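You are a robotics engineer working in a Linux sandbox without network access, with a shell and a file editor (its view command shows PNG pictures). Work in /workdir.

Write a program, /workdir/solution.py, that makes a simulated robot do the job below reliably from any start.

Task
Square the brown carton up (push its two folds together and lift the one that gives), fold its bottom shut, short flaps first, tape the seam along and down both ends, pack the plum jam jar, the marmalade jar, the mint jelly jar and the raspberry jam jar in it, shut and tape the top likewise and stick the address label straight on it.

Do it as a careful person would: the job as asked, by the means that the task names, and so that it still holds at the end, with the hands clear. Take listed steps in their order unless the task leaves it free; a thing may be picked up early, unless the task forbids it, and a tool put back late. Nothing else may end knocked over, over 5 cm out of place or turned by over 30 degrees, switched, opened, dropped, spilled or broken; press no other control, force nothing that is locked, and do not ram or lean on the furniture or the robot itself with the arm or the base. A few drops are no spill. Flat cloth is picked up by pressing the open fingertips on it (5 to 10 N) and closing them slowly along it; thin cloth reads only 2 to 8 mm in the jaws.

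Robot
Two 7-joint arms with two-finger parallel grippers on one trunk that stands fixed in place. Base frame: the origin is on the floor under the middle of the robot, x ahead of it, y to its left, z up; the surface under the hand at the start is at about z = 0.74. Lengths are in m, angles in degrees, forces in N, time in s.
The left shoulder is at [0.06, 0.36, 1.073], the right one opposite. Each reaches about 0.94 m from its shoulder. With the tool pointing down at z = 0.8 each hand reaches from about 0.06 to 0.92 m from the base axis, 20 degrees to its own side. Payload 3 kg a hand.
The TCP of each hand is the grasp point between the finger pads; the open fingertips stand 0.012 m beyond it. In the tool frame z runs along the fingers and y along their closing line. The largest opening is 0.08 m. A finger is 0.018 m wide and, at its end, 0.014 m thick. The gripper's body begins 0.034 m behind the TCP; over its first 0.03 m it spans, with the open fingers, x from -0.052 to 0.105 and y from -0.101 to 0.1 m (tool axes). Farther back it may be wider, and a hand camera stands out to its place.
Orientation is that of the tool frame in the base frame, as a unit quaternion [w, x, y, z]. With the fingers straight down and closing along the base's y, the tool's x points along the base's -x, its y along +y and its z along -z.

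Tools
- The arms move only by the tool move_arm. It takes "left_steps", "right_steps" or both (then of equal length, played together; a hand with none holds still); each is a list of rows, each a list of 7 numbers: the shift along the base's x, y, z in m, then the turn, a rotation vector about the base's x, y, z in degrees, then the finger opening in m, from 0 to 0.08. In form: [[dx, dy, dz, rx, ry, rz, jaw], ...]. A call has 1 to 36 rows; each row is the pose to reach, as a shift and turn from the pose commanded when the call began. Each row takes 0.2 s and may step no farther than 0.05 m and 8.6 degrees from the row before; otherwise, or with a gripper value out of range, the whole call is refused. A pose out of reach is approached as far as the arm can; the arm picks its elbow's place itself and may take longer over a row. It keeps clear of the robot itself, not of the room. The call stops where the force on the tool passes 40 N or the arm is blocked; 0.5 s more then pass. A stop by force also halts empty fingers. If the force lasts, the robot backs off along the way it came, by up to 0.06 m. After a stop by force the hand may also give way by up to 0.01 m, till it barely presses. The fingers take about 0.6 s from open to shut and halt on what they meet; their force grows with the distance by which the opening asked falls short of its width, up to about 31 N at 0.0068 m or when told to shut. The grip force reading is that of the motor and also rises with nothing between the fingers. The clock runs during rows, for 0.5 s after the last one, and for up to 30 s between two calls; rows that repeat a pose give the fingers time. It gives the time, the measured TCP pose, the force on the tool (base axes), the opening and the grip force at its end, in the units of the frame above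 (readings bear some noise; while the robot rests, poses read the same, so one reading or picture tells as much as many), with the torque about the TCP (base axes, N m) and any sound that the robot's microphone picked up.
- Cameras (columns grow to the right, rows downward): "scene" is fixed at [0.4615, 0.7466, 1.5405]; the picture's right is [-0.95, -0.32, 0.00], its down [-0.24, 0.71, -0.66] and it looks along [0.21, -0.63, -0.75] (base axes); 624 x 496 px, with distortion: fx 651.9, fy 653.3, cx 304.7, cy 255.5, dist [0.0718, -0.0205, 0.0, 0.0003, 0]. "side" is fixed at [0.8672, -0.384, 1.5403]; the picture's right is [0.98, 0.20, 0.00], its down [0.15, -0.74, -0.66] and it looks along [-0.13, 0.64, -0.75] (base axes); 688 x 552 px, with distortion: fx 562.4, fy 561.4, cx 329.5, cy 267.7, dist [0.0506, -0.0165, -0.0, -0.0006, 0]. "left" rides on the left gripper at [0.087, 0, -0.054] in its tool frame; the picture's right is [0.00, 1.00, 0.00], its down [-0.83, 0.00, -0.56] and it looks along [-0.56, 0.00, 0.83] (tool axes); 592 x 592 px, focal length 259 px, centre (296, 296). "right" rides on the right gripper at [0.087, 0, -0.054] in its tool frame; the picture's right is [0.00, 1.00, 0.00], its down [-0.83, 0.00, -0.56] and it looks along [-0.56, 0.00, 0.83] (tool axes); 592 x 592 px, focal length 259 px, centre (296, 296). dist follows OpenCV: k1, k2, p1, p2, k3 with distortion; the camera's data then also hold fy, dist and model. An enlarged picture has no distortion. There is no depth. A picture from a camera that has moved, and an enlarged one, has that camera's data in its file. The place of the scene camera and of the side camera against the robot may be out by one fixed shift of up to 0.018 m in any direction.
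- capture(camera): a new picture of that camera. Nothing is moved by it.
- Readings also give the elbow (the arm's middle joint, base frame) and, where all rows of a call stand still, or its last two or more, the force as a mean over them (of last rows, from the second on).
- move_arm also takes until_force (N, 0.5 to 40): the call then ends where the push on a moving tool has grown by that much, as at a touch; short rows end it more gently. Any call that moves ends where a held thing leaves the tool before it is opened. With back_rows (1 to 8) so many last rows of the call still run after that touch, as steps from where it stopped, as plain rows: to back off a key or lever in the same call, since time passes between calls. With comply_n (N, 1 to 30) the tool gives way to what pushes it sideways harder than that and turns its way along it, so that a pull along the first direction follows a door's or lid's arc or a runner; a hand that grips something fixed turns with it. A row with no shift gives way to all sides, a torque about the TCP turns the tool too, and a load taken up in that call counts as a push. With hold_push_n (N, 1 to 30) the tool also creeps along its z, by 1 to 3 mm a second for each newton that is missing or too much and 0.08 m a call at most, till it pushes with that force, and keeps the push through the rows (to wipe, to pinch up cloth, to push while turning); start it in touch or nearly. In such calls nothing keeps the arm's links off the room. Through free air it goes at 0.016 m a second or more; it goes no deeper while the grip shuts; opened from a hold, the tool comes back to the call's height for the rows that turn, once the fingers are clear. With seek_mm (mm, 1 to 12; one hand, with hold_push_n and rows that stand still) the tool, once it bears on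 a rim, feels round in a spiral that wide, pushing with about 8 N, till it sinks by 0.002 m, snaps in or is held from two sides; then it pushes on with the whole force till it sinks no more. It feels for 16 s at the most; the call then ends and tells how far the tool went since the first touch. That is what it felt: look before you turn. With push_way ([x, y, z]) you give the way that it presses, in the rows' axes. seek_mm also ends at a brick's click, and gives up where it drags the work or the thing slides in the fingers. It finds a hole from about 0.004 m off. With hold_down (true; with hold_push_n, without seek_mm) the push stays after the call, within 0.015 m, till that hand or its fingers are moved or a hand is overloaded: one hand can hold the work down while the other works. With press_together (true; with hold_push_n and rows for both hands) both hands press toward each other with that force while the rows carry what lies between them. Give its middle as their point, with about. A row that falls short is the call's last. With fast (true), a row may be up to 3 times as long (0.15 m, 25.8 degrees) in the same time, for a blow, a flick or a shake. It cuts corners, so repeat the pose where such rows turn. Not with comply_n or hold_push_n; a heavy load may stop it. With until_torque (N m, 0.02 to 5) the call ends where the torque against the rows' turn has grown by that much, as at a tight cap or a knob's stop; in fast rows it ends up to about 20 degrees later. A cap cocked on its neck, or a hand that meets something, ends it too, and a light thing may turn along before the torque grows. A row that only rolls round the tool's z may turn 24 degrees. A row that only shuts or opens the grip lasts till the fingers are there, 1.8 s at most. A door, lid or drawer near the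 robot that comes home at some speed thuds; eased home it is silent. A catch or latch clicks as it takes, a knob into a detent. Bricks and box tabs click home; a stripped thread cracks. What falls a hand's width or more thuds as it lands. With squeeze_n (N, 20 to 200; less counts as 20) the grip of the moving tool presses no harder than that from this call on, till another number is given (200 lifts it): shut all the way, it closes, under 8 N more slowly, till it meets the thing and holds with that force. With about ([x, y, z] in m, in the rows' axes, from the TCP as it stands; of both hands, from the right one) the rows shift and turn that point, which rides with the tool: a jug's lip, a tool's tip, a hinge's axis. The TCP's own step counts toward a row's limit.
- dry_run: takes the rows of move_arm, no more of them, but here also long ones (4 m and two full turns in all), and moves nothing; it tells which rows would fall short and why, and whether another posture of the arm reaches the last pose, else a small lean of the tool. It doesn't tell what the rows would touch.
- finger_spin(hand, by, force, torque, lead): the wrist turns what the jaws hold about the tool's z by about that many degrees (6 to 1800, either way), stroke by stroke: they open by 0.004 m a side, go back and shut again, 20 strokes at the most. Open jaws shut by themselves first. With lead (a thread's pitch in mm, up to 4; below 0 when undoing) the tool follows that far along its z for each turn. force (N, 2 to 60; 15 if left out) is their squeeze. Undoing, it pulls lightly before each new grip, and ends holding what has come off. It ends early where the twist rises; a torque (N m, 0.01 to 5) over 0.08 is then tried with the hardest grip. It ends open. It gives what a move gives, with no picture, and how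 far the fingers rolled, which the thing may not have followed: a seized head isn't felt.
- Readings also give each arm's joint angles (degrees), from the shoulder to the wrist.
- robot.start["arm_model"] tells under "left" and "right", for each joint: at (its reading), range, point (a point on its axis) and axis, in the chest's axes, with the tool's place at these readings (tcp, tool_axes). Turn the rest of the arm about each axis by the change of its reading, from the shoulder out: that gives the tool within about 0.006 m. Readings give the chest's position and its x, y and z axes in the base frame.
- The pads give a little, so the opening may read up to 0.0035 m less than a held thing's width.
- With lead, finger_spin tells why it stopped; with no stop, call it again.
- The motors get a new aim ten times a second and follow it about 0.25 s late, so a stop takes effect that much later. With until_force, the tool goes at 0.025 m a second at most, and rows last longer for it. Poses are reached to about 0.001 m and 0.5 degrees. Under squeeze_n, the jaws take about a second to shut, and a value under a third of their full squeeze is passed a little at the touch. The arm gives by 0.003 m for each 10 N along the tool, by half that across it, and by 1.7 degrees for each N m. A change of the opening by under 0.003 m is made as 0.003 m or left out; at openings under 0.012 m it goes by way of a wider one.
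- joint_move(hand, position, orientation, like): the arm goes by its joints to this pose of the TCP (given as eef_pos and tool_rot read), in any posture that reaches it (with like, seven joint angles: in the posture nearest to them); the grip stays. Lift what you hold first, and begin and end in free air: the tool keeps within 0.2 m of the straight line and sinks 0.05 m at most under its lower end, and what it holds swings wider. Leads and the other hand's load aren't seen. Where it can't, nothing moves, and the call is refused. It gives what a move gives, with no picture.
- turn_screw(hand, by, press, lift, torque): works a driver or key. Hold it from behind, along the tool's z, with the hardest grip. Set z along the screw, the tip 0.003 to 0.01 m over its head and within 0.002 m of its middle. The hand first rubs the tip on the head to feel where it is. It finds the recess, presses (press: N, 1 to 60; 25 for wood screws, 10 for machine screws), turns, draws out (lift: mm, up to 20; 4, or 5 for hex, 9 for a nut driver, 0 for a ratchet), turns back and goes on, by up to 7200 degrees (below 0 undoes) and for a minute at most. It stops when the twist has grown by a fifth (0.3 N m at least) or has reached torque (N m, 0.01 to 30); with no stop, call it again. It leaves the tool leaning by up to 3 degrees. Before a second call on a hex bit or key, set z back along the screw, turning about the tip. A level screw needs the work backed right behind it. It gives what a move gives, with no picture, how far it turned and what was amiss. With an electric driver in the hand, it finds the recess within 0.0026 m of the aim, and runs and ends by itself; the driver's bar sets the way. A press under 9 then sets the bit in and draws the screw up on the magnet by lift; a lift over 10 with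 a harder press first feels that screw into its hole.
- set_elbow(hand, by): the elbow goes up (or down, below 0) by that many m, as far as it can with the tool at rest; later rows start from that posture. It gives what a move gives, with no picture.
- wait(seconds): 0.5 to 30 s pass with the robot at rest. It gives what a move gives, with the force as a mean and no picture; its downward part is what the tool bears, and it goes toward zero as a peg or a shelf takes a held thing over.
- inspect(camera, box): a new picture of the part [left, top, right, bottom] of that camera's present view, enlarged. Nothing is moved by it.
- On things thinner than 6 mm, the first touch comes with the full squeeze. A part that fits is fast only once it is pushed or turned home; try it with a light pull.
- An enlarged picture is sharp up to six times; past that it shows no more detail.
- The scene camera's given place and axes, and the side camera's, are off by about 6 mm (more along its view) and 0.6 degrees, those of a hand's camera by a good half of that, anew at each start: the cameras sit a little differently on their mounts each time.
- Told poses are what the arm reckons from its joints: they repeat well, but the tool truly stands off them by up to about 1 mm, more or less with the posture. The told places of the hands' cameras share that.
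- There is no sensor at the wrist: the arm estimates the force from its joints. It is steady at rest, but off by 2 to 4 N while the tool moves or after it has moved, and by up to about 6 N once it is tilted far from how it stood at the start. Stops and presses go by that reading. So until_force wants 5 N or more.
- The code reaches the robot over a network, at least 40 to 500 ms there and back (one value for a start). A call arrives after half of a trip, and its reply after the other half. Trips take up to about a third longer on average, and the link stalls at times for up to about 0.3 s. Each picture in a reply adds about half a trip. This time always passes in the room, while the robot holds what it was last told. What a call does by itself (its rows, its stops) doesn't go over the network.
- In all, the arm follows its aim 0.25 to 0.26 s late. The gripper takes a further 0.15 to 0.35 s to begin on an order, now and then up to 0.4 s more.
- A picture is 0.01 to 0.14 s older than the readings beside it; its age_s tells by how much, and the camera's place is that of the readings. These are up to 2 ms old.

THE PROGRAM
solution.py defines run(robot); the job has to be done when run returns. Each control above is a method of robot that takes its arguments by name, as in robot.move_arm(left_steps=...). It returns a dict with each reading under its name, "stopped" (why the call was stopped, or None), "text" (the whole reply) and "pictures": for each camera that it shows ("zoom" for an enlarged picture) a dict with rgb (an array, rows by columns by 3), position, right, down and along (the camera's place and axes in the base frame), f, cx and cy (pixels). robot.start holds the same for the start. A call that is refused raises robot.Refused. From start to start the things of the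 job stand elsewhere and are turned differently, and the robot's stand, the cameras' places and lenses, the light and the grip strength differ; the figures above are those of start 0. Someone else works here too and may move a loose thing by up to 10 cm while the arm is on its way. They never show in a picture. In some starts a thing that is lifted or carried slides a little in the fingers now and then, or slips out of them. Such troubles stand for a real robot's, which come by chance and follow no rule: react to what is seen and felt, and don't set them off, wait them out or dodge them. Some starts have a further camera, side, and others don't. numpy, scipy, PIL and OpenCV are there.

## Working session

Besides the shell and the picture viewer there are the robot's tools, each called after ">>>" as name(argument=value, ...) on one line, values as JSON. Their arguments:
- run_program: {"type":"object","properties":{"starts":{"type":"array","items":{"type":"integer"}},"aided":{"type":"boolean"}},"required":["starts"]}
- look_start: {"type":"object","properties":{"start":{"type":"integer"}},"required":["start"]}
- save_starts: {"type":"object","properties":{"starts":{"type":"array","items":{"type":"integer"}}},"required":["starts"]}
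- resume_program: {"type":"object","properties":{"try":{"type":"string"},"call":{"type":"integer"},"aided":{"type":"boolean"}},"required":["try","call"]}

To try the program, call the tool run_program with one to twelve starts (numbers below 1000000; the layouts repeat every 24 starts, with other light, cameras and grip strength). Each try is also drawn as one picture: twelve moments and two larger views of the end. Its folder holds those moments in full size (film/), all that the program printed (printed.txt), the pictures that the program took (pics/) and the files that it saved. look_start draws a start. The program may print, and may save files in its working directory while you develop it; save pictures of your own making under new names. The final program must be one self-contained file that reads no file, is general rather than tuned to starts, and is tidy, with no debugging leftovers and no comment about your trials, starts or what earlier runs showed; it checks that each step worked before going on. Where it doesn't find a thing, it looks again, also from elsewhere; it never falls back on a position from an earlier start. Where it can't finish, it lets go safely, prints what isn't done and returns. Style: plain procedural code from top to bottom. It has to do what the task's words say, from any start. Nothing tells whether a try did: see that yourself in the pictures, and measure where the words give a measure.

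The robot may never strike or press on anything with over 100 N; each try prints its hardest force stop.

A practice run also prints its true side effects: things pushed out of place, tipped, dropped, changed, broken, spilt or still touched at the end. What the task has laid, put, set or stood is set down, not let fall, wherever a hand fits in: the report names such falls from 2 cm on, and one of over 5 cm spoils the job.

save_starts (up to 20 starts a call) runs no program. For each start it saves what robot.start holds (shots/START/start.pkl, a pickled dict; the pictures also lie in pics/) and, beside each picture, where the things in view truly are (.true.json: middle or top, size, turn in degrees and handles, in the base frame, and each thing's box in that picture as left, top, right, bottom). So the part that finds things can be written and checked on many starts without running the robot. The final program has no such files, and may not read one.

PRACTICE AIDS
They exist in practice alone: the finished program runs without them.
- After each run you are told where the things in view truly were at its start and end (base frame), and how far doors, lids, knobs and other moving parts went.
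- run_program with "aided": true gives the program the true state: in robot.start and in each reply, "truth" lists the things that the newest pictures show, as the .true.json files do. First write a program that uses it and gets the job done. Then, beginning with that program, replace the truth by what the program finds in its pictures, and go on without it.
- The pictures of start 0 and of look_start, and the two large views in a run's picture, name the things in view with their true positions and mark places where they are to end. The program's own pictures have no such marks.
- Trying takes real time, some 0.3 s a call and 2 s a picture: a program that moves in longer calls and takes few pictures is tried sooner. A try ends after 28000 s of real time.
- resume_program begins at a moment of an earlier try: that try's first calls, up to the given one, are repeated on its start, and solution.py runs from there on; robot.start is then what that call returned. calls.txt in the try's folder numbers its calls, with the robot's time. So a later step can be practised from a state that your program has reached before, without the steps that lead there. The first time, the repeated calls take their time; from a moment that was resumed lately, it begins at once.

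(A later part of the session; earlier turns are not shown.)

View /workdir/v/a.png

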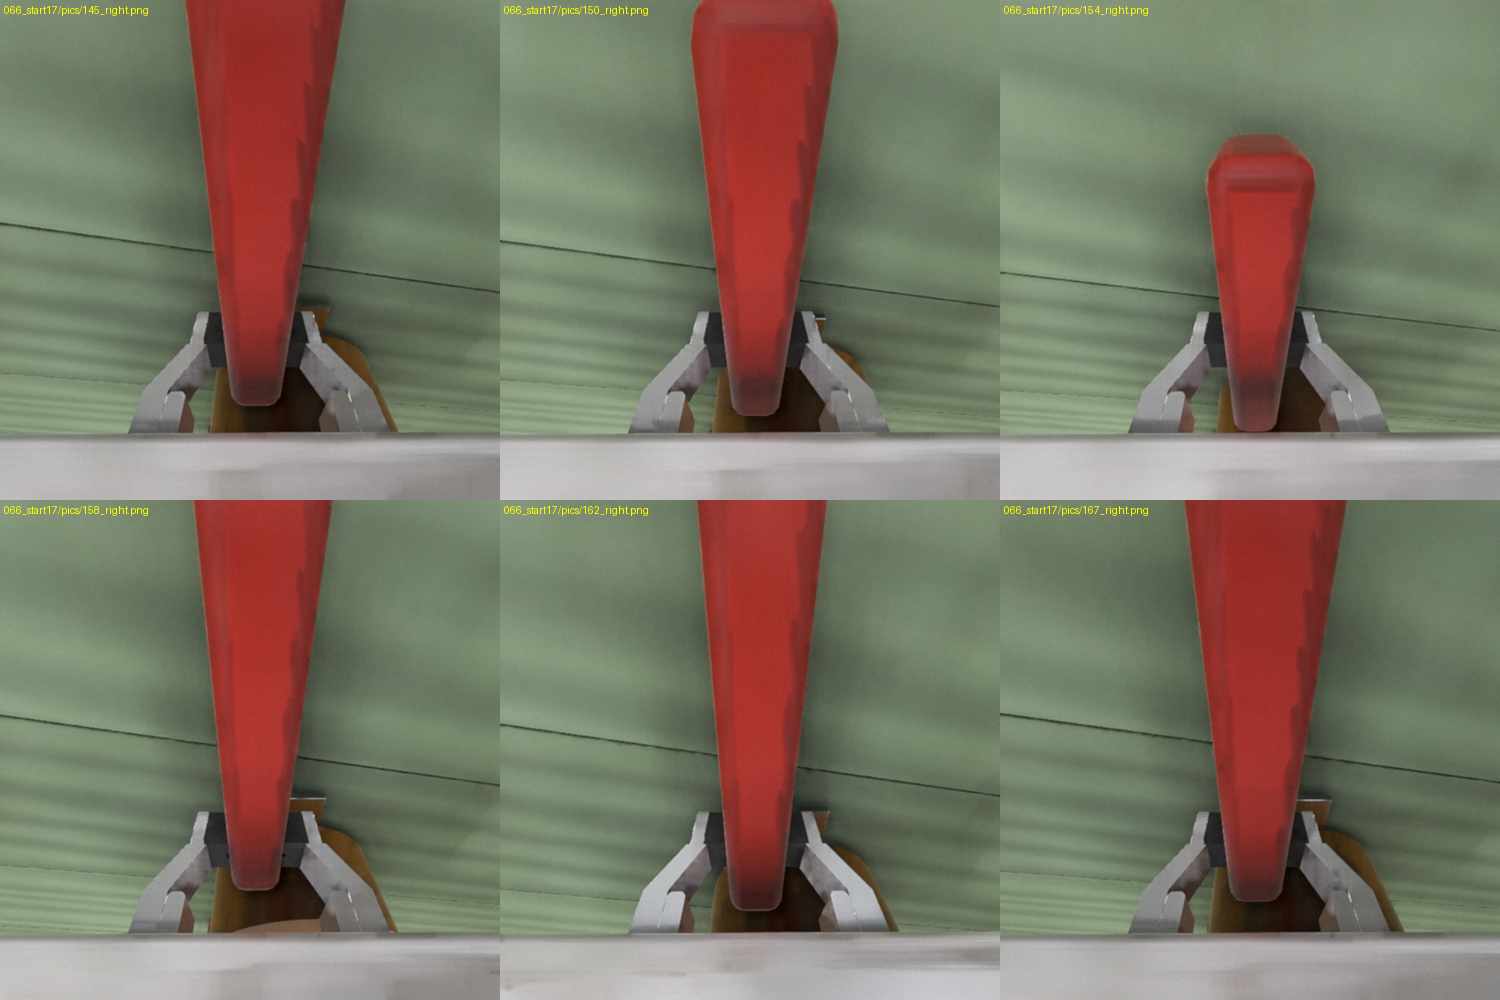

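```bash
cd /workdir; wc -l fin/*; cat fin/a_head.py fin/b_motion.py
```

```text
   87 fin/a_head.py
  157 fin/b_motion.py
  244 fin/c_vision.py
  163 fin/d_find.py
  604 fin/e_steps.py
   54 fin/f_run.py
 1309 total
"""Square up, shut, tape, pack and label the brown carton with two arms and their hand cameras."""
from types import SimpleNamespace

import cv2
import numpy as np
from scipy.spatial.transform import Rotation

HANDS = ("left", "right")
SIDE = {"left": 1, "right": -1}
JARS = ("plum jam jar", "marmalade jar", "mint jelly jar", "raspberry jam jar")

# Sizes of the things, in m.
LONG, SHORT, CARD = 0.200, 0.140, 0.003     # the carton's inner length and width, the card's thickness
WALL, FLAP = 0.096, 0.071                   # the walls' height, the flaps' length
INSET, FLAP_GAP = 0.0035, 0.003             # set-back of the short flaps' creases and of all flaps' sides
FLAT_ANGLE = 2.7                            # degrees between the walls of the flat carton
JAR_RADIUS, JAR_HEIGHT, LID_SPOT = 0.026, 0.067, 0.021
LABEL_LENGTH, LABEL_WIDTH, FEEDER_HEIGHT = 0.100, 0.060, 0.075

# The tape gun as it lies, from the middle of its roll: x toward the roller, z from the table.
ROLL_RADIUS, HUB_RADIUS, ROLL_TOP = 0.053, 0.036, 0.058
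HANDLE_ENDS, HANDLE_SIDES, HANDLE_TOP = (-0.186, -0.062), (-0.0375, -0.017), 0.045
GUN_GRIP = (-0.0795, -0.027, 0.029)
ROLLER = (-0.1865, -0.034, 0.0)             # the roller in the tool frame, with the gun in the hand

# Colours under white light: log(R/G), log(B/G), their spread, and the range of log brightness against the picture's.
COLOURS = {
    "card": (0.19, -0.33, 0.07, -9, 9),
    "table": (-0.14, -0.23, 0.07, -9, 9),
    "gold": (0.13, -0.48, 0.12, -9, 9),
    "red": (1.01, -0.12, 0.20, -9, 9),
    "roll": (0.38, -0.70, 0.12, -9, 9),
    "tape": (0.38, -0.62, 0.11, -9, 9),
    "paper": (0.00, -0.04, 0.07, 0.1, 9),
    "feeder": (-0.04, 0.06, 0.10, -9, -0.45),
    "plum jam jar": (0.59, 0.31, 0.18, -9, 9),
    "marmalade jar": (0.66, -0.93, 0.15, -9, 9),
    "mint jelly jar": (-0.50, -0.77, 0.18, -9, 9),
    "raspberry jam jar": (1.20, 0.12, 0.20, -9, 9),
}

S = SimpleNamespace()   # the robot, its latest readings and what has been found so far


class Failed(Exception):
    """A step could not be done."""


# ---------------------------------------------------------------- geometry

def vec(*values):
    return np.array(values, float)


def unit(v):
    return v / np.linalg.norm(v)


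def sin(degrees):
    return np.sin(np.radians(degrees))


def cos(degrees):
    return np.cos(np.radians(degrees))


def rot_x(a):
    return np.array([[1, 0, 0], [0, cos(a), -sin(a)], [0, sin(a), cos(a)]])


def rot_y(a):
    return np.array([[cos(a), 0, sin(a)], [0, 1, 0], [-sin(a), 0, cos(a)]])


def rot_z(a):
    return np.array([[cos(a), -sin(a), 0], [sin(a), cos(a), 0], [0, 0, 1]])


def tool_axes(fingers, camera):
    """The tool's orientation from the way its fingers point and the side its camera is on."""
    return np.column_stack([camera, np.cross(fingers, camera), fingers])


X, Y, Z = np.eye(3)
DOWN = tool_axes(-Z, -X)


# ---------------------------------------------------------------- moving the arms
# A pose is (position, orientation, opening); a part that is None or left out stays as it is.

# Arm postures, as joint angles, for a hand that points down with its camera toward the robot, outward or away.
CAMERA_NEAR = (5, 0, 5, 118, 0, 62, 10)
CAMERA_OUT = (5, 10, 8, 105, 15, 62, -85)
CAMERA_FAR = (20, 25, 10, 100, 0, 50, -140)


def position(hand):
    return np.array(S.reading[hand + "_eef_pos"])


def orientation(hand):
    return Rotation.from_quat(np.roll(S.reading[hand + "_tool_rot"], -1)).as_matrix()


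def opening(hand):
    return S.reading[hand + "_width"]


def reset_aim(hand):
    """The arm drops its commanded pose for the measured one after a stop; keep in step with it."""
    S.aim[hand] = (position(hand), orientation(hand), S.aim[hand][2])


def turn_between(a, b):
    return Rotation.from_matrix(b @ a.T).as_rotvec(degrees=True)


def rows_through(targets, step, turn):
    """Per hand, the poses in small steps along straight lines through its targets; the hands keep in time."""
    rows = {hand: [S.aim[hand]] for hand in targets}
    for k in range(max(map(len, targets.values()))):
        legs = {}
        for hand, poses in targets.items():
            old, new = rows[hand][-1], tuple(poses[min(k, len(poses) - 1)]) + (None, None)
            new = [was if wanted is None else wanted for was, wanted in zip(old, new)]
            legs[hand] = (old, new[0] - old[0], turn_between(old[1], new[1]), new[2])
        count = int(np.ceil(max(max(np.linalg.norm(shift) / step, np.linalg.norm(spin) / turn, 1) - 1e-9
                                for _, shift, spin, _ in legs.values())))
        for hand, (old, shift, spin, jaws) in legs.items():
            for share in np.arange(1, count + 1) / count:
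                spun = Rotation.from_rotvec(share * spin, degrees=True).as_matrix()
                rows[hand].append((old[0] + share * shift, spun @ old[1], jaws))
    return {hand: poses[1:] for hand, poses in rows.items()}


def move(left=None, right=None, step=0.045, turn=8, hold=0, exact=True, **options):
    """Take one or both hands to a pose, or through a list of poses; gives the reply.

    step and turn: the most per row. hold: rows to stand still at the end. exact: falling short is a failure.
    """
    targets = {hand: poses if isinstance(poses, list) else [poses]
               for hand, poses in zip(HANDS, (left, right)) if poses is not None}
    rows = {hand: poses + poses[-1:] * hold for hand, poses in rows_through(targets, step, turn).items()}
    while any(rows.values()):
        steps = {hand + "_steps": [[*map(float, p - S.aim[hand][0]), *map(float, turn_between(S.aim[hand][1], r)), float(j)]
                                   for p, r, j in poses[:36]] for hand, poses in rows.items()}
        S.reading = S.robot.move_arm(**steps, **options)
        for hand, poses in rows.items():
            S.aim[hand], rows[hand] = poses[:36][-1], poses[36:]
        if S.reading["stopped"]:
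            for hand in HANDS:
                reset_aim(hand)
            if "until_force" in options and "as was asked" in S.reading["stopped"]:
                break
            raise Failed(S.reading["stopped"])
        for hand in rows:
            if hand + " hand out of reach" in S.reading["text"]:
                short = np.linalg.norm(position(hand) - S.aim[hand][0])
                reset_aim(hand)
                if exact and short > 0.015:
                    raise Failed(f"the {hand} hand cannot reach its pose")
    return S.reading


def move_hand(hand, poses, **options):
    return move(**{hand: poses}, **options)


def move_both(poses_of, **options):
    """poses_of(side) gives the poses of the left (1) and of the right (-1) hand."""
    return move(poses_of(1), poses_of(-1), **options)


def set_jaws(hand, width):
    move_hand(hand, (None, None, width), hold=2)


def shifted(hand, *shift):
    return (S.aim[hand][0] + vec(*shift),)


def above(pose, height):
    return (pose[0] + height * Z, *pose[1:])


def wait(seconds):
    S.reading = S.robot.wait(seconds=seconds)


def swing(hand, pose, posture):
    """Go through free air to a pose by the joints, ending near the given posture."""
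    quaternion = np.roll(Rotation.from_matrix(pose[1]).as_quat(), 1)
    try:
        S.reading = S.robot.joint_move(hand=hand, position=pose[0].tolist(), orientation=quaternion.tolist(),
                                       like=list(posture))
    except S.robot.Refused as refusal:
        raise Failed(f"the {hand} arm cannot change its posture: {refusal}") from None
    reset_aim(hand)
    if S.reading["stopped"]:
        raise Failed(S.reading["stopped"])


def travel(poses, posture):
    """Take hands that are in free air to their poses: straight if they are near the posture, else by the joints."""
    for hand, pose in poses.items():
        off = np.abs(np.array(S.reading[hand + "_joint angles"]) - posture)
        if off[:6].max() > 45 or off[6] > 130:
            swing(hand, pose, posture)
    move(**poses, hold=1, exact=False)


def withdraw(*hands):
    """Lift hands straight up, then out to their own side, clear above everything on the table."""
    lifted, aside = {}, {}
    for hand in hands:
        x, y, z = S.aim[hand][0]
        top = max(z, S.table + 0.36)
        lifted[hand] = (vec(x, y, min(top, z + 0.14)),)
        aside[hand] = (vec(min(x, S.edge + 0.11), SIDE[hand] * max(SIDE[hand] * y, 0.2), top),)
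    for poses in (lifted, aside):
        if any(np.linalg.norm(poses[hand][0] - S.aim[hand][0]) > 0.02 for hand in hands):
            move(**poses, exact=False)


def park(*hands):
    withdraw(*hands)
    travel({hand: (vec(S.edge - 0.08, SIDE[hand] * 0.46, S.table + 0.36), DOWN, 0.08) for hand in hands}, CAMERA_NEAR)


def by_tip(point, axes, jaws, edge=0):
    """The pose that puts the fingertips at a point: their middle (0), their camera-side edge (1) or the other edge (-1)."""
    return point - axes @ vec(0.009 * edge, 0, 0.012), axes, jaws


def sideways(side, lean):
    """Pointing down, the camera to the left (1) or right (-1), leaning that way by some degrees."""
    return rot_x(-side * lean) @ rot_z(-side * 90) @ DOWN


def endways(end, lean):
    """Pointing down, the camera away from the robot (1) or toward it (-1), leaning that way by some degrees."""
    return rot_y(end * lean) @ rot_z(90 + 90 * end) @ DOWN
```

```bash
cd /workdir; cat fin/c_vision.py fin/d_find.py
```

```text
# ---------------------------------------------------------------- pictures and model fitting

CLEAR_ROWS = 372    # below this row of a hand camera's picture the hand sees itself


def log_colours(rgb):
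    """Per pixel: log(R/G), log(B/G) and log(G)."""
    red, green, blue = np.log(rgb.astype(np.float32) + 8).transpose(2, 0, 1)
    return np.dstack([red - green, blue - green, green])


def white_balance(picture):
    """The colour cast of a hand camera, read off the white body of its own gripper."""
    return np.median(log_colours(picture["rgb"][560:, 200:400]), axis=(0, 1)) * (1, 1, 0)


def make_view(hand, picture):
    rgb = cv2.GaussianBlur(picture["rgb"][:CLEAR_ROWS], (0, 0), 0.7)
    colours = log_colours(rgb) - S.tint[hand].astype(np.float32)
    colours[..., 2] -= np.median(colours[..., 2])
    view = SimpleNamespace(
        hand=hand, rgb=rgb.astype(np.float32), colours=colours,
        told_place=np.array(picture["position"]), focal=picture["f"], centre=vec(picture["cx"], picture["cy"]) - 0.5,
        told_axes=np.column_stack([picture["right"], picture["down"], picture["along"]]))
    mount_camera(view, S.mount[hand])
    return view


def mount_camera(view, mount):
    """Correct the told pose of a view by the camera's shift and turn on its mount."""
    view.place = view.told_place + view.told_axes @ mount[:3]
    view.axes = view.told_axes @ Rotation.from_rotvec(mount[3:], degrees=True).as_matrix()


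def project(view, points):
    local = (points - view.place) @ view.axes
    return local[..., :2] / np.maximum(local[..., 2:], 0.02) * view.focal + view.centre


def sample(image, pixels, outside=0.0):
    """Bilinear samples of an image at an array of (column, row) pairs."""
    return cv2.remap(image, pixels.astype(np.float32), None, cv2.INTER_LINEAR, borderValue=(outside,) * 3)


def in_picture(view, pixels, margin=0):
    rows, columns = view.rgb.shape[:2]
    return np.all((pixels >= margin) & (pixels <= vec(columns, rows) - 1 - margin), axis=-1)


def likeness(view, name):
    """How much each pixel looks like the named colour, from 0 to 1."""
    red, blue, spread, darkest, brightest = COLOURS[name]
    light = view.colours[..., 2]
    distance = ((view.colours[..., 0] - red) ** 2 + (view.colours[..., 1] - blue) ** 2
                + (light - np.clip(light, darkest, brightest)) ** 2)
    return (1 / (1 + (distance / (1.5 * spread) ** 2) ** 2)).astype(np.float32)


def silhouette(view, pieces):
    """The mask that a list of convex pieces covers in a view."""
    mask = np.zeros(view.rgb.shape[:2], np.uint8)
    for piece in project(view, pieces):
        hull = cv2.convexHull(np.clip(piece * 16, -30000, 30000).astype(np.int32))
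        cv2.fillConvexPoly(mask, hull, 1, shift=4)
    return mask


def fit_region(views, model, start, steps, colour, cost=0.0):
    """Shift a model's parameters, in ever smaller steps, till it covers as much of a colour and as little else as it can.

    cost: the pixels that a parameter has to gain for each unit that it moves.
    """
    gains = [2 * likeness(view, colour) - 1 for view in views]

    def score(values):
        pieces = model(values)
        covered = sum(cv2.sumElems(gain * silhouette(view, pieces))[0] for view, gain in zip(views, gains))
        return covered - np.sum(cost * np.abs(values - start))

    best = start = np.array(start, float)
    best_score = score(start)
    for scale in (1, 0.5, 0.25, 0.12):
        for _ in range(8):
            before = best_score
            for change in np.diag(steps)[np.flatnonzero(steps)] * scale:
                for trial in (best + change, best - change):
                    trial_score = score(trial)
                    if trial_score > best_score:
                        best, best_score = trial, trial_score
                        break
            if best_score == before:
                break
    return best


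def outline(view, pieces):
    """Points along the silhouette: weights on the pieces' corners, and the outward normal in the picture."""
    corners = project(view, pieces)
    count = corners.shape[1]
    weights, normals = [], []
    for number, piece in enumerate(corners):
        hull = cv2.convexHull(piece.astype(np.float32), returnPoints=False).ravel()
        for a, b in zip(hull, np.roll(hull, -1)):
            along = piece[b] - piece[a]
            length = np.linalg.norm(along)
            if length < 2:
                continue
            samples = int(np.clip(length / 5, 1, 60))
            share = (np.arange(samples) + 0.5) / samples
            weight = np.zeros((samples, corners.size // 2))
            weight[:, number * count + a], weight[:, number * count + b] = 1 - share, share
            weights.append(weight)
            normals.append(np.tile(vec(along[1], -along[0]) / length, (samples, 1)))
    weights, normals = np.vstack(weights), np.vstack(normals)
    pixels = weights @ corners.reshape(-1, 2)
    covered = sample(silhouette(view, pieces).astype(np.float32), (pixels + 2.5 * normals)[None])[0] > 0.2
    keep = ~covered & in_picture(view, pixels, 4)
    return weights[keep], normals[keep], pixels[keep]


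def find_edges(view, match, pixels, normals, reach):
    """Along each normal, where the matching colour ends (in pixels from the given point), and how clearly."""
    offsets = np.arange(-reach - 2, reach + 2.1, 0.5)
    line = pixels[:, None] + offsets[:, None] * normals[:, None]
    rgb, inside = sample(view.rgb, line), sample(match, line)
    change = np.linalg.norm(rgb[:, 5:-3] - rgb[:, 3:-5], axis=2) / (rgb[:, 4:-4].sum(axis=2) + 100)
    ends = np.clip(inside[:, :-8] - inside[:, 8:], 0, 1)
    offsets = offsets[4:-4]
    rows = np.arange(len(pixels))
    peak = np.argmax(ends * np.sqrt(change) / (1 + (offsets / reach) ** 2), axis=1)
    near = np.abs(offsets - offsets[peak, None]) <= 1.5
    weight = near * change ** 3 + 1e-12
    return (weight @ offsets) / weight.sum(axis=1), ends[rows, peak]


def fit_edges(views, model, start, spread, colour, reaches=(8, 5, 3, 3)):
    """Fit a model's outline to the edges of a colour; gives the parameters and the share of the outline that was found.

    model(values, view) gives the pieces. spread says how far each parameter is expected to be off; 0 keeps it fixed.
    """
    start, spread = np.array(start, float), np.array(spread, float)
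    values, free = start.copy(), np.flatnonzero(spread)
    matches = [likeness(view, colour) for view in views]
    for reach in reaches:
        slopes, gaps, clarity = [], [], []
        for view, match in zip(views, matches):
            weights, normals, pixels = outline(view, model(values, view))
            if len(pixels) == 0:
                continue
            gap, clear = find_edges(view, match, pixels, normals, reach)
            slope = []
            for change in np.diag(spread)[free]:
                pieces = model(values + 0.02 * change, view)
                moved = weights @ project(view, pieces).reshape(-1, 2)
                slope.append(np.sum((moved - pixels) * normals, axis=1) / 0.02)
            slopes.append(np.column_stack(slope))
            gaps.append(gap)
            clarity.append(clear)
        if not gaps:
            return values, 0.0
        slopes, gaps, clarity = np.vstack(slopes), np.concatenate(gaps), np.concatenate(clarity)
        step, off = np.zeros(len(free)), (values - start)[free] / spread[free]
        for tolerance in (reach, reach / 2, reach / 4):
            weight = clarity * (clarity > 0.25) / (1 + ((gaps - slopes @ step) / tolerance) ** 2) / 4
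            step = np.linalg.solve(slopes.T * weight @ slopes + np.eye(len(free)), slopes.T * weight @ gaps - off)
        values[free] += step * spread[free]
    return values, np.mean((clarity > 0.25) & (np.abs(gaps - slopes @ step) < 1.5))


def search(views, parts, turns=(0,), near=None):
    """The place and turn on the table where flat, coloured parts (outline, height, colour, hollow) match best, and how well.

    With near, only places within 0.12 m of that one count.
    """
    cell, half = 0.004, 70
    xs, ys = np.arange(0.42, 1.0, cell), np.arange(-0.62, 0.66, cell)
    allowed = 1 if near is None else np.hypot(xs[:, None] - near[0], ys - near[1]) < 0.12
    maps = []
    for _, height, colour, _ in parts:
        grid = np.stack(np.broadcast_arrays(xs[:, None], ys, S.table + height), axis=-1)
        maps.append(np.max([sample(likeness(view, colour), project(view, grid)) for view in views], axis=0))
    best = (0.0, 0.0, 0.0, 0.0)
    for turn in turns:
        score = allowed
        for (shape, _, _, hollow), plan in zip(parts, maps):
            kernel = np.zeros((2 * half + 1, 2 * half + 1), np.uint8)
            polygon = np.int32(16 * ((shape @ rot_z(turn)[:2, :2].T)[:, ::-1] / cell + half))
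            if hollow:
                cv2.polylines(kernel, [polygon], True, 1, shift=4)
            else:
                cv2.fillPoly(kernel, [polygon], 1, shift=4)
            score = score * cv2.filter2D(plan, -1, kernel / np.float32(kernel.sum()), borderType=cv2.BORDER_CONSTANT)
        i, j = np.unravel_index(np.argmax(score), score.shape)
        best = max(best, (float(score[i, j]), xs[i], ys[j], turn))
    return vec(*best[1:]), best[0]


def circle(radius):
    angles = np.arange(0, 360, 15)
    return radius * np.column_stack([cos(angles), sin(angles)])


def rectangle(x0, x1, y0, y1):
    return np.array([[x0, y0], [x1, y0], [x1, y1], [x0, y1]])


def place_shape(shape, x, y, turn, z):
    return np.column_stack([shape, np.zeros(len(shape))]) @ rot_z(turn).T + (x, y, z)


# ---------------------------------------------------------------- the carton's shape

def carton_pieces(attitude, values, other_end=0.0):
    """The carton's walls and flaps as boxes of eight corners.

    attitude: "lying" on a long wall, "standing" with its tube upright, or "on end" on a short wall.
    values: x, y, turn, the angle between the walls, and how far the far, near, left and right flaps are folded in.
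    other_end: how far the four flaps of the tube's other end are folded in.
    """
    x, y, turn, angle = values[:4]
    along, across, tube = {
        "lying": (-Y, vec(0, -cos(angle), sin(angle)), -X),
        "standing": (X, vec(cos(angle), sin(angle), 0), Z),
        "on end": (vec(0, cos(angle), sin(angle)), Y, -X),
    }[attitude]
    walls = ((LONG * along, SHORT * across, INSET), (-LONG * along, SHORT * across, INSET),
             (SHORT * across, LONG * along, 0), (-SHORT * across, LONG * along, 0))
    boxes = []
    for (offset, width, inset), fold in zip(walls, values[4:8]):
        side = unit(width)
        out = unit(offset - side * (offset @ side))
        half = WALL / 2 - inset
        boxes.append((offset / 2 - half * tube, width, 2 * half * tube, CARD * out))
        for end, bend in ((1, fold), (-1, other_end)):
            thickness = CARD * (cos(bend) * out + end * sin(bend) * tube)
            boxes.append(((offset + CARD * out - thickness) / 2 + end * half * tube, width - 2 * FLAP_GAP * side,
                          FLAP * (end * cos(bend) * tube - sin(bend) * out), thickness))
    shares = np.array([(1, a, b, c) for a in (-0.5, 0.5) for b in (0, 1) for c in (0, 1)])
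    pieces = shares @ np.array(boxes)
    if attitude == "lying":
        pieces = pieces + SHORT / 2 * across
    return pieces @ rot_z(turn).T + (x, y, S.table - pieces[..., 2].min())


# ---------------------------------------------------------------- finding the things

def look(hand):
    return make_view(hand, S.robot.capture(camera=hand)["pictures"][hand])


def overviews(hands=HANDS):
    """Pictures of the table from above, taken from another place each time that more are asked for."""
    for x, y, z in ((0.04, 0.24, 0.36), (0.12, 0.36, 0.34), (0.0, 0.17, 0.44)):
        withdraw(*hands)
        travel({hand: (vec(S.edge + x, SIDE[hand] * y, S.table + z), DOWN, 0.08) for hand in hands}, CAMERA_NEAR)
        yield [look(hand) for hand in hands]


def see_edge(views):
    """How far ahead the table begins."""
    xs, ys = np.arange(0.35, 0.75, 0.002), np.arange(-0.5, 0.5, 0.01)
    grid = np.stack(np.broadcast_arrays(xs[:, None], ys, S.table), axis=-1)
    plan = np.max([sample(likeness(view, "table"), project(view, grid)) for view in views], axis=0).mean(axis=1)
    rise = plan[6:] - plan[:-6]
    return xs[np.argmax(rise) + 3] if rise.max() > 0.3 else None


def see_flat_carton(views):
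    half = WALL / 2 + FLAP
    place, score = search(views, [(rectangle(-half, half, -LONG / 2 - SHORT, LONG / 2), 0.01, "card", False)],
                          range(-60, 61, 5))
    return vec(*place, FLAT_ANGLE, 0, 0, 0, 0) if score > 0.8 else None


def see_jar(views, name, floor=0.0, near=None):
    """The middle of a jar that stands on the table, or so much higher."""
    height = floor + JAR_HEIGHT
    place, score = search(views, [(circle(LID_SPOT - 0.004), height, name, False),
                                  (circle(LID_SPOT + 0.003), height, "gold", True)], near=near)
    if score < 0.3:
        return None

    def model(values, view):
        return place_shape(circle(LID_SPOT), *values, 0, S.table + height)[None]

    place, found = fit_edges(views, model, place[:2], [0.005, 0.005], name)
    return place if found > 0.6 else None


def see_gun(views):
    """The middle of the tape gun's roll, and the gun's turn."""
    handle = rectangle(*HANDLE_ENDS, *HANDLE_SIDES)
    place, score = search(views, [(circle(HUB_RADIUS - 0.004), ROLL_TOP, "red", False),
                                  (circle(ROLL_RADIUS - 0.008), ROLL_TOP, "roll", True),
                                  (handle, HANDLE_TOP, "red", False)], range(-90, 91, 3))
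    if score < 0.3:
        return None

    def model(values, view):
        bar = np.vstack([place_shape(handle, *values, S.table + z) for z in (HANDLE_TOP, HANDLE_TOP - 0.028)])
        return np.stack([place_shape(circle(HUB_RADIUS), *values, S.table + ROLL_TOP), np.tile(bar, (3, 1))])

    place, found = fit_edges(views, model, place, [0.005, 0.005, 3], "red")
    return place if found > 0.55 else None


def fit_label(views, place, z):
    def model(values, view):
        return place_shape(rectangle(-LABEL_LENGTH / 2, LABEL_LENGTH / 2, -LABEL_WIDTH / 2, LABEL_WIDTH / 2), *values, z)[None]

    place, found = fit_edges(views, model, place, [0.005, 0.005, 5], "paper")
    return place if found > 0.55 else None


def see_label(views):
    """The middle of the label on its feeder, and its turn; its x runs from the free end to the feeder."""
    x, y = LABEL_LENGTH / 2, LABEL_WIDTH / 2
    place, score = search(views, [(rectangle(-x, x, -y, y), FEEDER_HEIGHT, "paper", False),
                                  (rectangle(x + 0.004, x + 0.02, -y, y), FEEDER_HEIGHT, "feeder", False),
                                  (rectangle(0, x, y + 0.003, y + 0.011), FEEDER_HEIGHT, "feeder", False),
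                                  (rectangle(0, x, -y - 0.011, -y - 0.003), FEEDER_HEIGHT, "feeder", False)],
                          range(-90, 91, 5))
    return fit_label(views, place, S.table + FEEDER_HEIGHT) if score > 0.15 else None


def find(name, see, hands=HANDS):
    """Look for a thing from one place after another."""
    for views in overviews(hands):
        place = see(views)
        if place is not None:
            return place
    raise Failed(f"the {name} is nowhere to be seen")


def survey():
    """Find everything that the job needs."""
    seekers = {"table's edge": see_edge, "carton": see_flat_carton, "tape gun": see_gun, "label": see_label}
    seekers.update({name: lambda views, name=name: see_jar(views, name) for name in JARS})
    S.places = {}
    for views in overviews():
        for name in seekers.keys() - S.places.keys():
            place = seekers[name](views)
            if place is not None:
                S.places[name] = place
        if len(S.places) == len(seekers):
            S.edge, S.carton = S.places.pop("table's edge"), S.places.pop("carton")
            return
    raise Failed("not found: " + ", ".join(sorted(seekers.keys() - S.places.keys())))


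def side_views(x, y, rise=0.0):
    """A picture of a place from each side."""
    withdraw(*HANDS)
    travel({hand: (vec(x, y + side * 0.19, S.table + 0.36 + rise), sideways(side, 18), 0.08)
            for hand, side in SIDE.items()}, CAMERA_OUT)
    return [look(hand) for hand in HANDS]


def fit_carton(views, guess):
    """The carton's parameters near a guess, and the share of its outline that was found."""
    def model(values, view=None):
        return carton_pieces(S.attitude, values, S.other_end)

    loose = np.ones(4) if S.attitude == "standing" else np.zeros(4)
    values = fit_region(views, model, guess, [0.02, 0.02, 8, 0, 0, 0, 0, 0], "card")
    values = fit_region(views, model, values, [0.008, 0.008, 4, 8, *(40 * loose)], "card", vec(0, 0, 0, 0, 4, 4, 4, 4))
    return fit_edges(views, model, values, [0.005, 0.005, 3, 3, *(6 + 4 * loose)], "card")


def find_carton():
    """Measure the carton afresh, starting from how it is expected to be."""
    for shift, rise in ((0, 0), (0, 0.05), (-0.06, 0.08)):
        x, y = S.carton[:2]
        views = side_views(min(x, S.edge + 0.14) + shift, y - (0.06 if S.attitude == "lying" else 0), rise)
        values, found = fit_carton(views, S.carton)
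        if found > 0.6:
            S.carton = values
            return views
        S.carton[:2] = values[:2]
    raise Failed("the carton does not look as it should")


def calibrate():
    """Work out how each camera sits on its hand, from pictures of the flat carton with the hand turned several ways."""
    def model(values, view):
        first = 8 + 6 * HANDS.index(view.hand)
        mount_camera(view, values[first:first + 6])
        return carton_pieces("lying", values)[3:9]

    for _ in range(3):
        views = find_carton()
        x, y = S.carton[0], S.carton[1] - 0.07
        for ahead, height, turn, posture in ((0.07, 0.27, -165, CAMERA_FAR), (0.0, 0.25, -60, CAMERA_OUT),
                                             (0.0, 0.30, 15, CAMERA_NEAR)):
            travel({hand: (vec(x + ahead, y + side * 0.17, S.table + height), rot_z(side * turn) @ DOWN)
                    for hand, side in SIDE.items()}, posture)
            views += [look(hand) for hand in HANDS]
        values, found = fit_edges(views, model, [*S.carton[:3], FLAT_ANGLE, 0, 0, 0, 0, *np.zeros(12)],
                                  [0.01, 0.01, 5, 0, 0, 0, 0, 0] + 2 * [0.003, 0.003, 0.003, 0.3, 0.3, 0.3],
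                                  "card", (8, 5, 3, 3, 3))
        if found > 0.8:
            S.mount = {"left": values[8:14], "right": values[14:]}
            S.carton = values[:8]
            return
    raise Failed("the pictures of the flat carton do not agree")
```

```bash
cd /workdir; sed -n 1,330p fin/e_steps.py
```

```text
# ---------------------------------------------------------------- squaring the carton up

def obstacles():
    """The loose things round the carton, as discs: x, y, radius."""
    discs = [(*S.places[name], JAR_RADIUS) for name in JARS if name in S.places]
    x, y, turn = S.places["label"]
    discs.append((x + 0.03 * cos(turn), y + 0.03 * sin(turn), 0.085))
    x, y, turn = S.places["tape gun"]
    discs.append((x, y, ROLL_RADIUS))
    for along in np.linspace(*HANDLE_ENDS, 5):
        discs.append((*(vec(x, y, 0) + rot_z(turn) @ vec(along, GUN_GRIP[1], 0))[:2], 0.02))
    return np.array(discs)


def free_band():
    """From where to where, right to left, the front of the table is free."""
    x, y, radius = obstacles().T
    half = np.sqrt(np.maximum(radius ** 2 - np.maximum(x - S.edge - 0.2, 0) ** 2, 0))
    left = y > 0.05
    return (np.max((y + half)[~left & (half > 0)], initial=-0.4), np.min((y - half)[left & (half > 0)], initial=0.4))


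def slide_path(start, goal):
    """The way for the flat carton that keeps it farthest from the other things."""
    discs = obstacles()

    def clearance(place):
        local = (discs[:, :2] - place[:2]) @ rot_z(place[2])[:2, :2] + (0, SHORT / 2)
        outside = np.maximum(np.abs(local) - (WALL / 2 + FLAP, (LONG + SHORT) / 2), 0)
        return np.min(np.linalg.norm(outside, axis=1) - discs[:, 2])

    shares = [vec(x, y, turn) for x in (0.5, 0) for y in (0.5, 1, 0) for turn in (0.5, 1, 0)]
    paths = [np.vstack([np.linspace(start, via, 7)[1:], np.linspace(via, goal, 7)[1:]])
             for via in (start + share * (goal - start) for share in shares)]
    return max(paths, key=lambda path: min(0.02, *map(clearance, path[1:])))


def slide_carton():
    """Drag the lying carton square to the table's edge, with its bottom flaps sticking out over it."""
    def on_carton(place, height):
        frame = rot_z(place[2])
        return by_tip(vec(*place[:2], S.table + height) + frame @ vec(-0.01, -0.06, 0), frame @ endways(-1, 12), 0.08, 1)

    right, left = free_band()
    goal = vec(S.edge + 0.068, min(max(left - 0.24, right + 0.275), left - 0.17, 0.07), 0)
    for _ in range(6):
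        find_carton()
        start = S.carton[:3]
        if np.all(np.abs(start - goal) < (0.009, 0.01, 4)):
            return
        top = 0.012 + SHORT * sin(S.carton[3])
        move(on_carton(start, top + 0.12), (vec(S.edge, -0.33, S.table + 0.36),), exact=False)
        move(on_carton(start, top + 0.01))
        move(on_carton(start, -0.005), step=0.01, until_force=14)
        height = position("left")[2] - on_carton(start, 0)[0][2] - 0.004
        path = slide_path(start, goal + np.clip(goal - start, -0.005, 0.005) * (1, 1, 0))
        move([on_carton(place, height) for place in (start, *path)], step=0.012, turn=4, hold=1)
        S.carton[:4] = (*goal, FLAT_ANGLE)
    raise Failed("the carton cannot be slid to the table's edge")


def feel_table():
    """Find the table's height by touching it beside the carton."""
    x, y = S.carton[:2]
    spot = vec(x - 0.02, y - LONG / 2 - SHORT - 0.02, S.table)
    move(right=[by_tip(spot + height * Z, sideways(-1, 0), 0.04) for height in (0.15, 0.02)])
    move(right=by_tip(spot - 0.02 * Z, sideways(-1, 0), 0.04), step=0.004, until_force=6)
    if not S.reading["stopped"]:
        raise Failed("the table was not felt")
    S.table = position("right")[2] - 0.012


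def open_folds():
    """Push the two folds together, lift the right one along its arc and hold it till the creases have given."""
    x, y, turn, start = S.carton[:4]
    frame = rot_z(turn)

    def at_fold(side, angle, push, shift=0.0):
        origin = vec(x, y + shift, S.table)
        if side > 0:
            lean = np.interp(angle, (40, 55, 75), (-6, 10, 27))
            tip = vec(0, LONG / 2 - push, 0.001 + 0.018 * max(sin(lean), 0))
            return by_tip(origin + frame @ tip, frame @ sideways(1, lean), 0.04, -1)
        tip = vec(0, -LONG / 2 - SHORT * cos(angle) + push, SHORT * sin(angle) + 0.004)
        return by_tip(origin + frame @ tip, frame @ sideways(-1, 0), 0.04, -1)

    def arc(angles, shift=0.0):
        pushes = np.interp(angles, (6, 12, 20, 30, 60, 75), (0.015, 0.010, 0.005, 0.003, 0.002, 0.0005))
        return lambda side: [at_fold(side, angle, push, shift) for angle, push in zip(angles, pushes)]

    start = start if start > 8 else 2
    shift = min(0, free_band()[1] - 0.168 - (y + LONG / 2))
    move_both(lambda side: [above(at_fold(side, start, -0.011), height) for height in (0.15, 0.02)])
    move_both(lambda side: at_fold(side, start, -0.011), step=0.007)
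    move_both(arc([start]), step=0.003, hold=3)
    move_both(arc(np.linspace(start, 32, 18)[1:]), step=0.004, hold=2)
    if abs(S.reading["left_force"][1]) > 13:    # still stiff: the flat carton has tipped up as a whole
        move_both(arc(np.linspace(32, start, 10)), step=0.008)
        move_both(lambda side: at_fold(side, start, -0.011), step=0.007)
        raise Failed("the folds did not give")
    move_both(arc([32], shift), step=0.012)
    move_both(arc(np.arange(34, 77, 2), shift), step=0.005, turn=3)
    wait(8)
    move_both(arc(np.arange(74, 37, -4), shift), step=0.01, turn=4)
    move_both(arc([38]), step=0.012)
    move_both(lambda side: [at_fold(side, 32, -0.004), at_fold(side, 25, -0.015)], step=0.008)
    S.carton[3] = 30


def work_spot():
    """Where the standing carton is best reached by both hands: x, y, turn."""
    return vec(S.edge + 0.11, min(0.04, free_band()[1] - 0.225), -10)


def stand_bottom_up():
    """Pinch the right bottom flap, bend the walls past square till they keep it, and stand the carton on its top flaps."""
    x, y, turn, start = S.carton[:4]
    origin, frame = vec(x, y, S.table), rot_z(turn)

    def pinch(angle, back=0.0, jaws=0.0):
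        along, normal = vec(0, -cos(angle), sin(angle)), vec(0, sin(angle), cos(angle))
        point = vec(-0.094 - back, -LONG / 2, CARD) + 0.065 * along - CARD / 2 * normal
        return origin + frame @ point, frame @ tool_axes(X, along), jaws

    park("left")
    ready = pinch(start, 0.07, 0.022)
    move(right=(vec(S.edge - 0.06, y - 0.25, S.table + 0.26),))
    swing("right", above(ready, 0.17), (72, 48, -25, 138, -127, 77, 79))
    move(right=ready)
    move(right=pinch(start, 0, 0.022), step=0.02)
    set_jaws("right", 0)
    if opening("right") < 0.001:
        move(right=[pinch(start, 0, 0.022), ready, above(ready, 0.17)])
        raise Failed("the bottom flap was missed")
    move(right=[pinch(angle) for angle in np.linspace(start, 134, 22)[1:]])
    wait(16)
    move(right=[pinch(angle) for angle in np.linspace(134, 90, 10)[1:]], hold=1)

    held, axes, _ = pinch(90)
    pivot = origin + frame @ vec(WALL / 2 + FLAP, 0, 0)
    goal = work_spot()
    pivot_goal = vec(*goal[:2], S.table) + rot_z(goal[2]) @ vec(0, (SHORT + CARD) / 2, 0)

    def tipped(angle, overshoot):
        share = np.clip((angle - 10) / 70, 0, 1)
        motion = rot_z(turn + share * (goal[2] - 90 - overshoot - turn)) @ rot_y(angle) @ frame.T
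        return pivot + share * (pivot_goal - pivot) + motion @ (held - pivot) + 0.001 * Z, motion @ axes

    move(right=[tipped(angle, 12) for angle in range(3, 91, 3)], hold=1)
    move(right=tipped(90, 0), step=0.01, turn=3)
    set_jaws("right", 0.03)
    S.attitude, S.carton = "standing", vec(*goal, 88, 0, 0, 0, 0)
    find_carton()


def square_up():
    slide_carton()
    if S.carton[3] < 18:
        open_folds()
        find_carton()
        if S.carton[3] < 18:
            raise Failed("the carton did not open")
    stand_bottom_up()


# ---------------------------------------------------------------- folding the flaps
# The standing carton's flaps are far (1) and near (-1), the short ones, and left (1) and right (-1), the long ones.

def top_frame():
    """The middle of the plane of the upper long flaps' creases, and the carton's axes: x runs along the seam."""
    foot = FLAP if S.other_end == 0 else CARD / 2 + 0.0005
    return vec(*S.carton[:2], S.table + foot + WALL), rot_z(S.carton[2])


def in_carton(point, axes, jaws, edge):
    """by_tip for a point and an orientation that are given in the carton's top frame."""
    origin, frame = top_frame()
    return by_tip(origin + frame @ point, frame @ axes, jaws, edge)


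def splay_long():
    """Bend both long flaps outward till they stay out of the way."""
    def inside(side, angle):
        return in_carton(vec(0, side * (0.0685 + 0.055 * sin(angle)), 0.055 * cos(angle)), sideways(side, 20), 0.06, 1)

    start = min(-17, -S.carton[6:8].max() - 12)
    move_both(lambda side: [above(inside(side, start), 0.08), inside(side, start)])
    move_both(lambda side: [inside(side, angle) for angle in np.linspace(start, 90, 17)[1:]])
    wait(6)
    move_both(lambda side: [inside(side, angle) for angle in np.linspace(90, 30, 8)[1:]])
    S.carton[6:8] = -48
    find_carton()
    if S.carton[6:8].max() > -30:
        raise Failed("the long flaps do not stay open")


def splay_short():
    """Bend both short flaps outward, so that the hand fits in with a jar."""
    def inside(end, angle):
        lean = 35 if end < 0 else np.clip(angle, 0, 60) / 3
        if end < 0 and angle < lean:    # the flap's edge rides on the leaning finger
            angle = lean - np.degrees(np.arcsin(min(1, 0.072 * sin(lean - angle) / 0.055)))
        axes = endways(end, -end * lean)
        return in_carton(vec(end * (0.0985 + 0.055 * sin(angle)), 0, 0.055 * cos(angle) - 0.004), axes, 0.05, 1)

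    def both(angles):
        move([inside(-1, angle) for angle in angles], [inside(1, angle) for angle in angles])

    ready = above(inside(-1, -9), 0.1)
    move(left=(ready[0] + vec(-0.05, 0.2, 0.06), ready[1]))
    swing("right", above(inside(1, -9), 0.12), CAMERA_FAR)
    move(left=[(ready[0] + vec(-0.05, 0.1, 0),), ready])
    both([-9])
    both(np.linspace(-9, 95, 17)[1:])
    wait(6)
    both(np.linspace(95, 35, 8)[1:])
    move(shifted("left", 0, 0, 0.1), shifted("right", 0, 0, 0.1), exact=False)
    withdraw("left")
    S.carton[4:6] = -50
    find_carton()
    if S.carton[4:6].max() > -30:
        raise Failed("the short flaps do not stay open")


def drag_short(end):
    """Fold an upright short flap by pressing on its edge and leading that inward; this does not tip the empty carton."""
    def on_edge(angle):
        if angle <= 90:
            inward, up = 0.072 * sin(angle) - 0.0015 * cos(angle), 0.072 * cos(angle) + CARD * sin(angle)
        else:
            inward, up = 0.058 * sin(angle) + 0.014, 0.058 * cos(angle) + CARD
        return in_carton(vec(end * (LONG / 2 - inward), -0.015, up - 0.0065), sideways(1, 0), 0.0, 0)

    start = S.carton[4 if end > 0 else 5]
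    move(above(on_edge(start), 0.09), (vec(S.edge, -0.3, S.table + 0.36),))
    move(above(on_edge(start), 0.02))
    move(on_edge(start), step=0.01, hold=1)
    move([on_edge(angle) for angle in np.linspace(start, 112, 23)[1:]], hold=1)
    wait(6)
    move([on_edge(angle) for angle in np.linspace(112, 60, 8)[1:]])


def push_short(end):
    """Fold a splayed short flap of the packed carton by pushing it from outside."""
    hand = "right" if end > 0 else "left"

    def outside(angle, gap=0.0):
        lean = np.interp(angle, (-70, -30, 60, 102), (18, 12, 12, 14) if end > 0 else (0, 0, 12, 14))
        axes = endways(end, -lean)
        along, normal = vec(-end * sin(angle), 0, cos(angle)), vec(end * cos(angle), 0, sin(angle))
        crease = vec(end * (LONG / 2 + gap), 0, -0.004) + CARD * normal
        tip = crease + 0.057 * along if angle > lean else crease + 0.072 * along + 0.015 * axes[:, 2]
        return in_carton(tip, axes, 0.04, -1)

    start = min(S.carton[4 if end > 0 else 5] - 8, 40)
    park(*(other for other in HANDS if other != hand))
    travel({hand: above(outside(start, 0.012), 0.09)}, CAMERA_FAR if end > 0 else (-15, 0, 0, 130, 0, 55, -15))
    move_hand(hand, outside(start, 0.012))
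    move_hand(hand, [outside(angle) for angle in np.linspace(start, 102, 32)])
    wait(8)
    move_hand(hand, [outside(angle) for angle in np.linspace(102, 50, 8)[1:]])


def fold_short():
    """Fold both short flaps so far in that the long ones close over them."""
    for end, index in ((1, 4), (-1, 5)):
        if S.carton[index] < 35:
            (drag_short if S.other_end == 0 else push_short)(end)
            S.carton[index] = 62
            find_carton()
            if S.carton[index] < 35:
                raise Failed("a short flap does not stay in")


def on_long(side, angle, radius=0.05, gap=0.0):
    """The fingertips on the outside of a long flap that is folded in by an angle."""
    axes = sideways(side, 38)
    along, normal = vec(0, -side * sin(angle), cos(angle)), vec(0, side * cos(angle), sin(angle))
    crease = vec(0, side * SHORT / 2, 0) + (CARD + gap) * normal
    tip = crease + radius * along if angle > -38 else crease + 0.072 * along + (0.072 - radius) * axes[:, 2]
    return in_carton(tip + 0.018 * max(0, -axes[:, 0] @ normal) * normal, axes, 0.06, -1)


def fold_long():
    """Hold the short flaps down, fold the long flaps over them and press them till they stay well in."""
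    def approach(side):
        start = min(S.carton[6 if side > 0 else 7] - 7, 45)
        ready = on_long(side, start, gap=0.012)
        return start, [(ready[0] + vec(0, side * 0.03, 0.1), *ready[1:]), ready]

    holding = in_carton(vec(0, 0.028, -0.005), sideways(1, 10), 0.08, 0)
    start, way_in = approach(-1)
    move([above(holding, 0.12), above(holding, 0.06)], way_in[0])
    move(holding, step=0.015, hold=2)
    move(right=way_in[1])
    move(right=[on_long(-1, angle) for angle in np.arange(start + 5, 61, 5)], hold=1)
    move(shifted("left", 0, 0.03, 0.11))
    move(right=[on_long(-1, angle) for angle in range(65, 91, 5)] + [on_long(-1, 90, gap=-0.006)], hold=1)
    start, way_in = approach(1)
    move(way_in)
    move([on_long(1, angle) for angle in np.arange(start + 5, 91, 5)] + [on_long(1, 90, gap=-0.004)], hold=1)
    wait(8)
    move_both(lambda side: [on_long(side, angle) for angle in range(85, 39, -5)])
    S.carton[4:8] = 75, 75, 52, 52
    find_carton()
    if S.carton[6:8].min() < 35:
        raise Failed("the long flaps do not stay in")


def shut_flaps():
    if S.carton[4:6].min() < 35 and S.carton[6:8].max() > -30:
        splay_long()
    fold_short()
    fold_long()


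# ---------------------------------------------------------------- taping

def gun_grip(height=0.0, jaws=0.06):
    x, y, turn = S.places["tape gun"]
    return vec(x, y, S.table + height) + rot_z(turn) @ vec(*GUN_GRIP), rot_z(turn) @ DOWN, jaws


def pick_gun():
    """Take the tape gun by its handle, after a look from close above."""
    for _ in range(5):
        over, axes, jaws = gun_grip(0.15)
        travel({"right": (over, axes @ rot_y(-10), jaws)}, CAMERA_NEAR)
        place, before = see_gun([look("right")]), S.places["tape gun"]
        S.places["tape gun"] = find("tape gun", see_gun, ["right"]) if place is None else place
```

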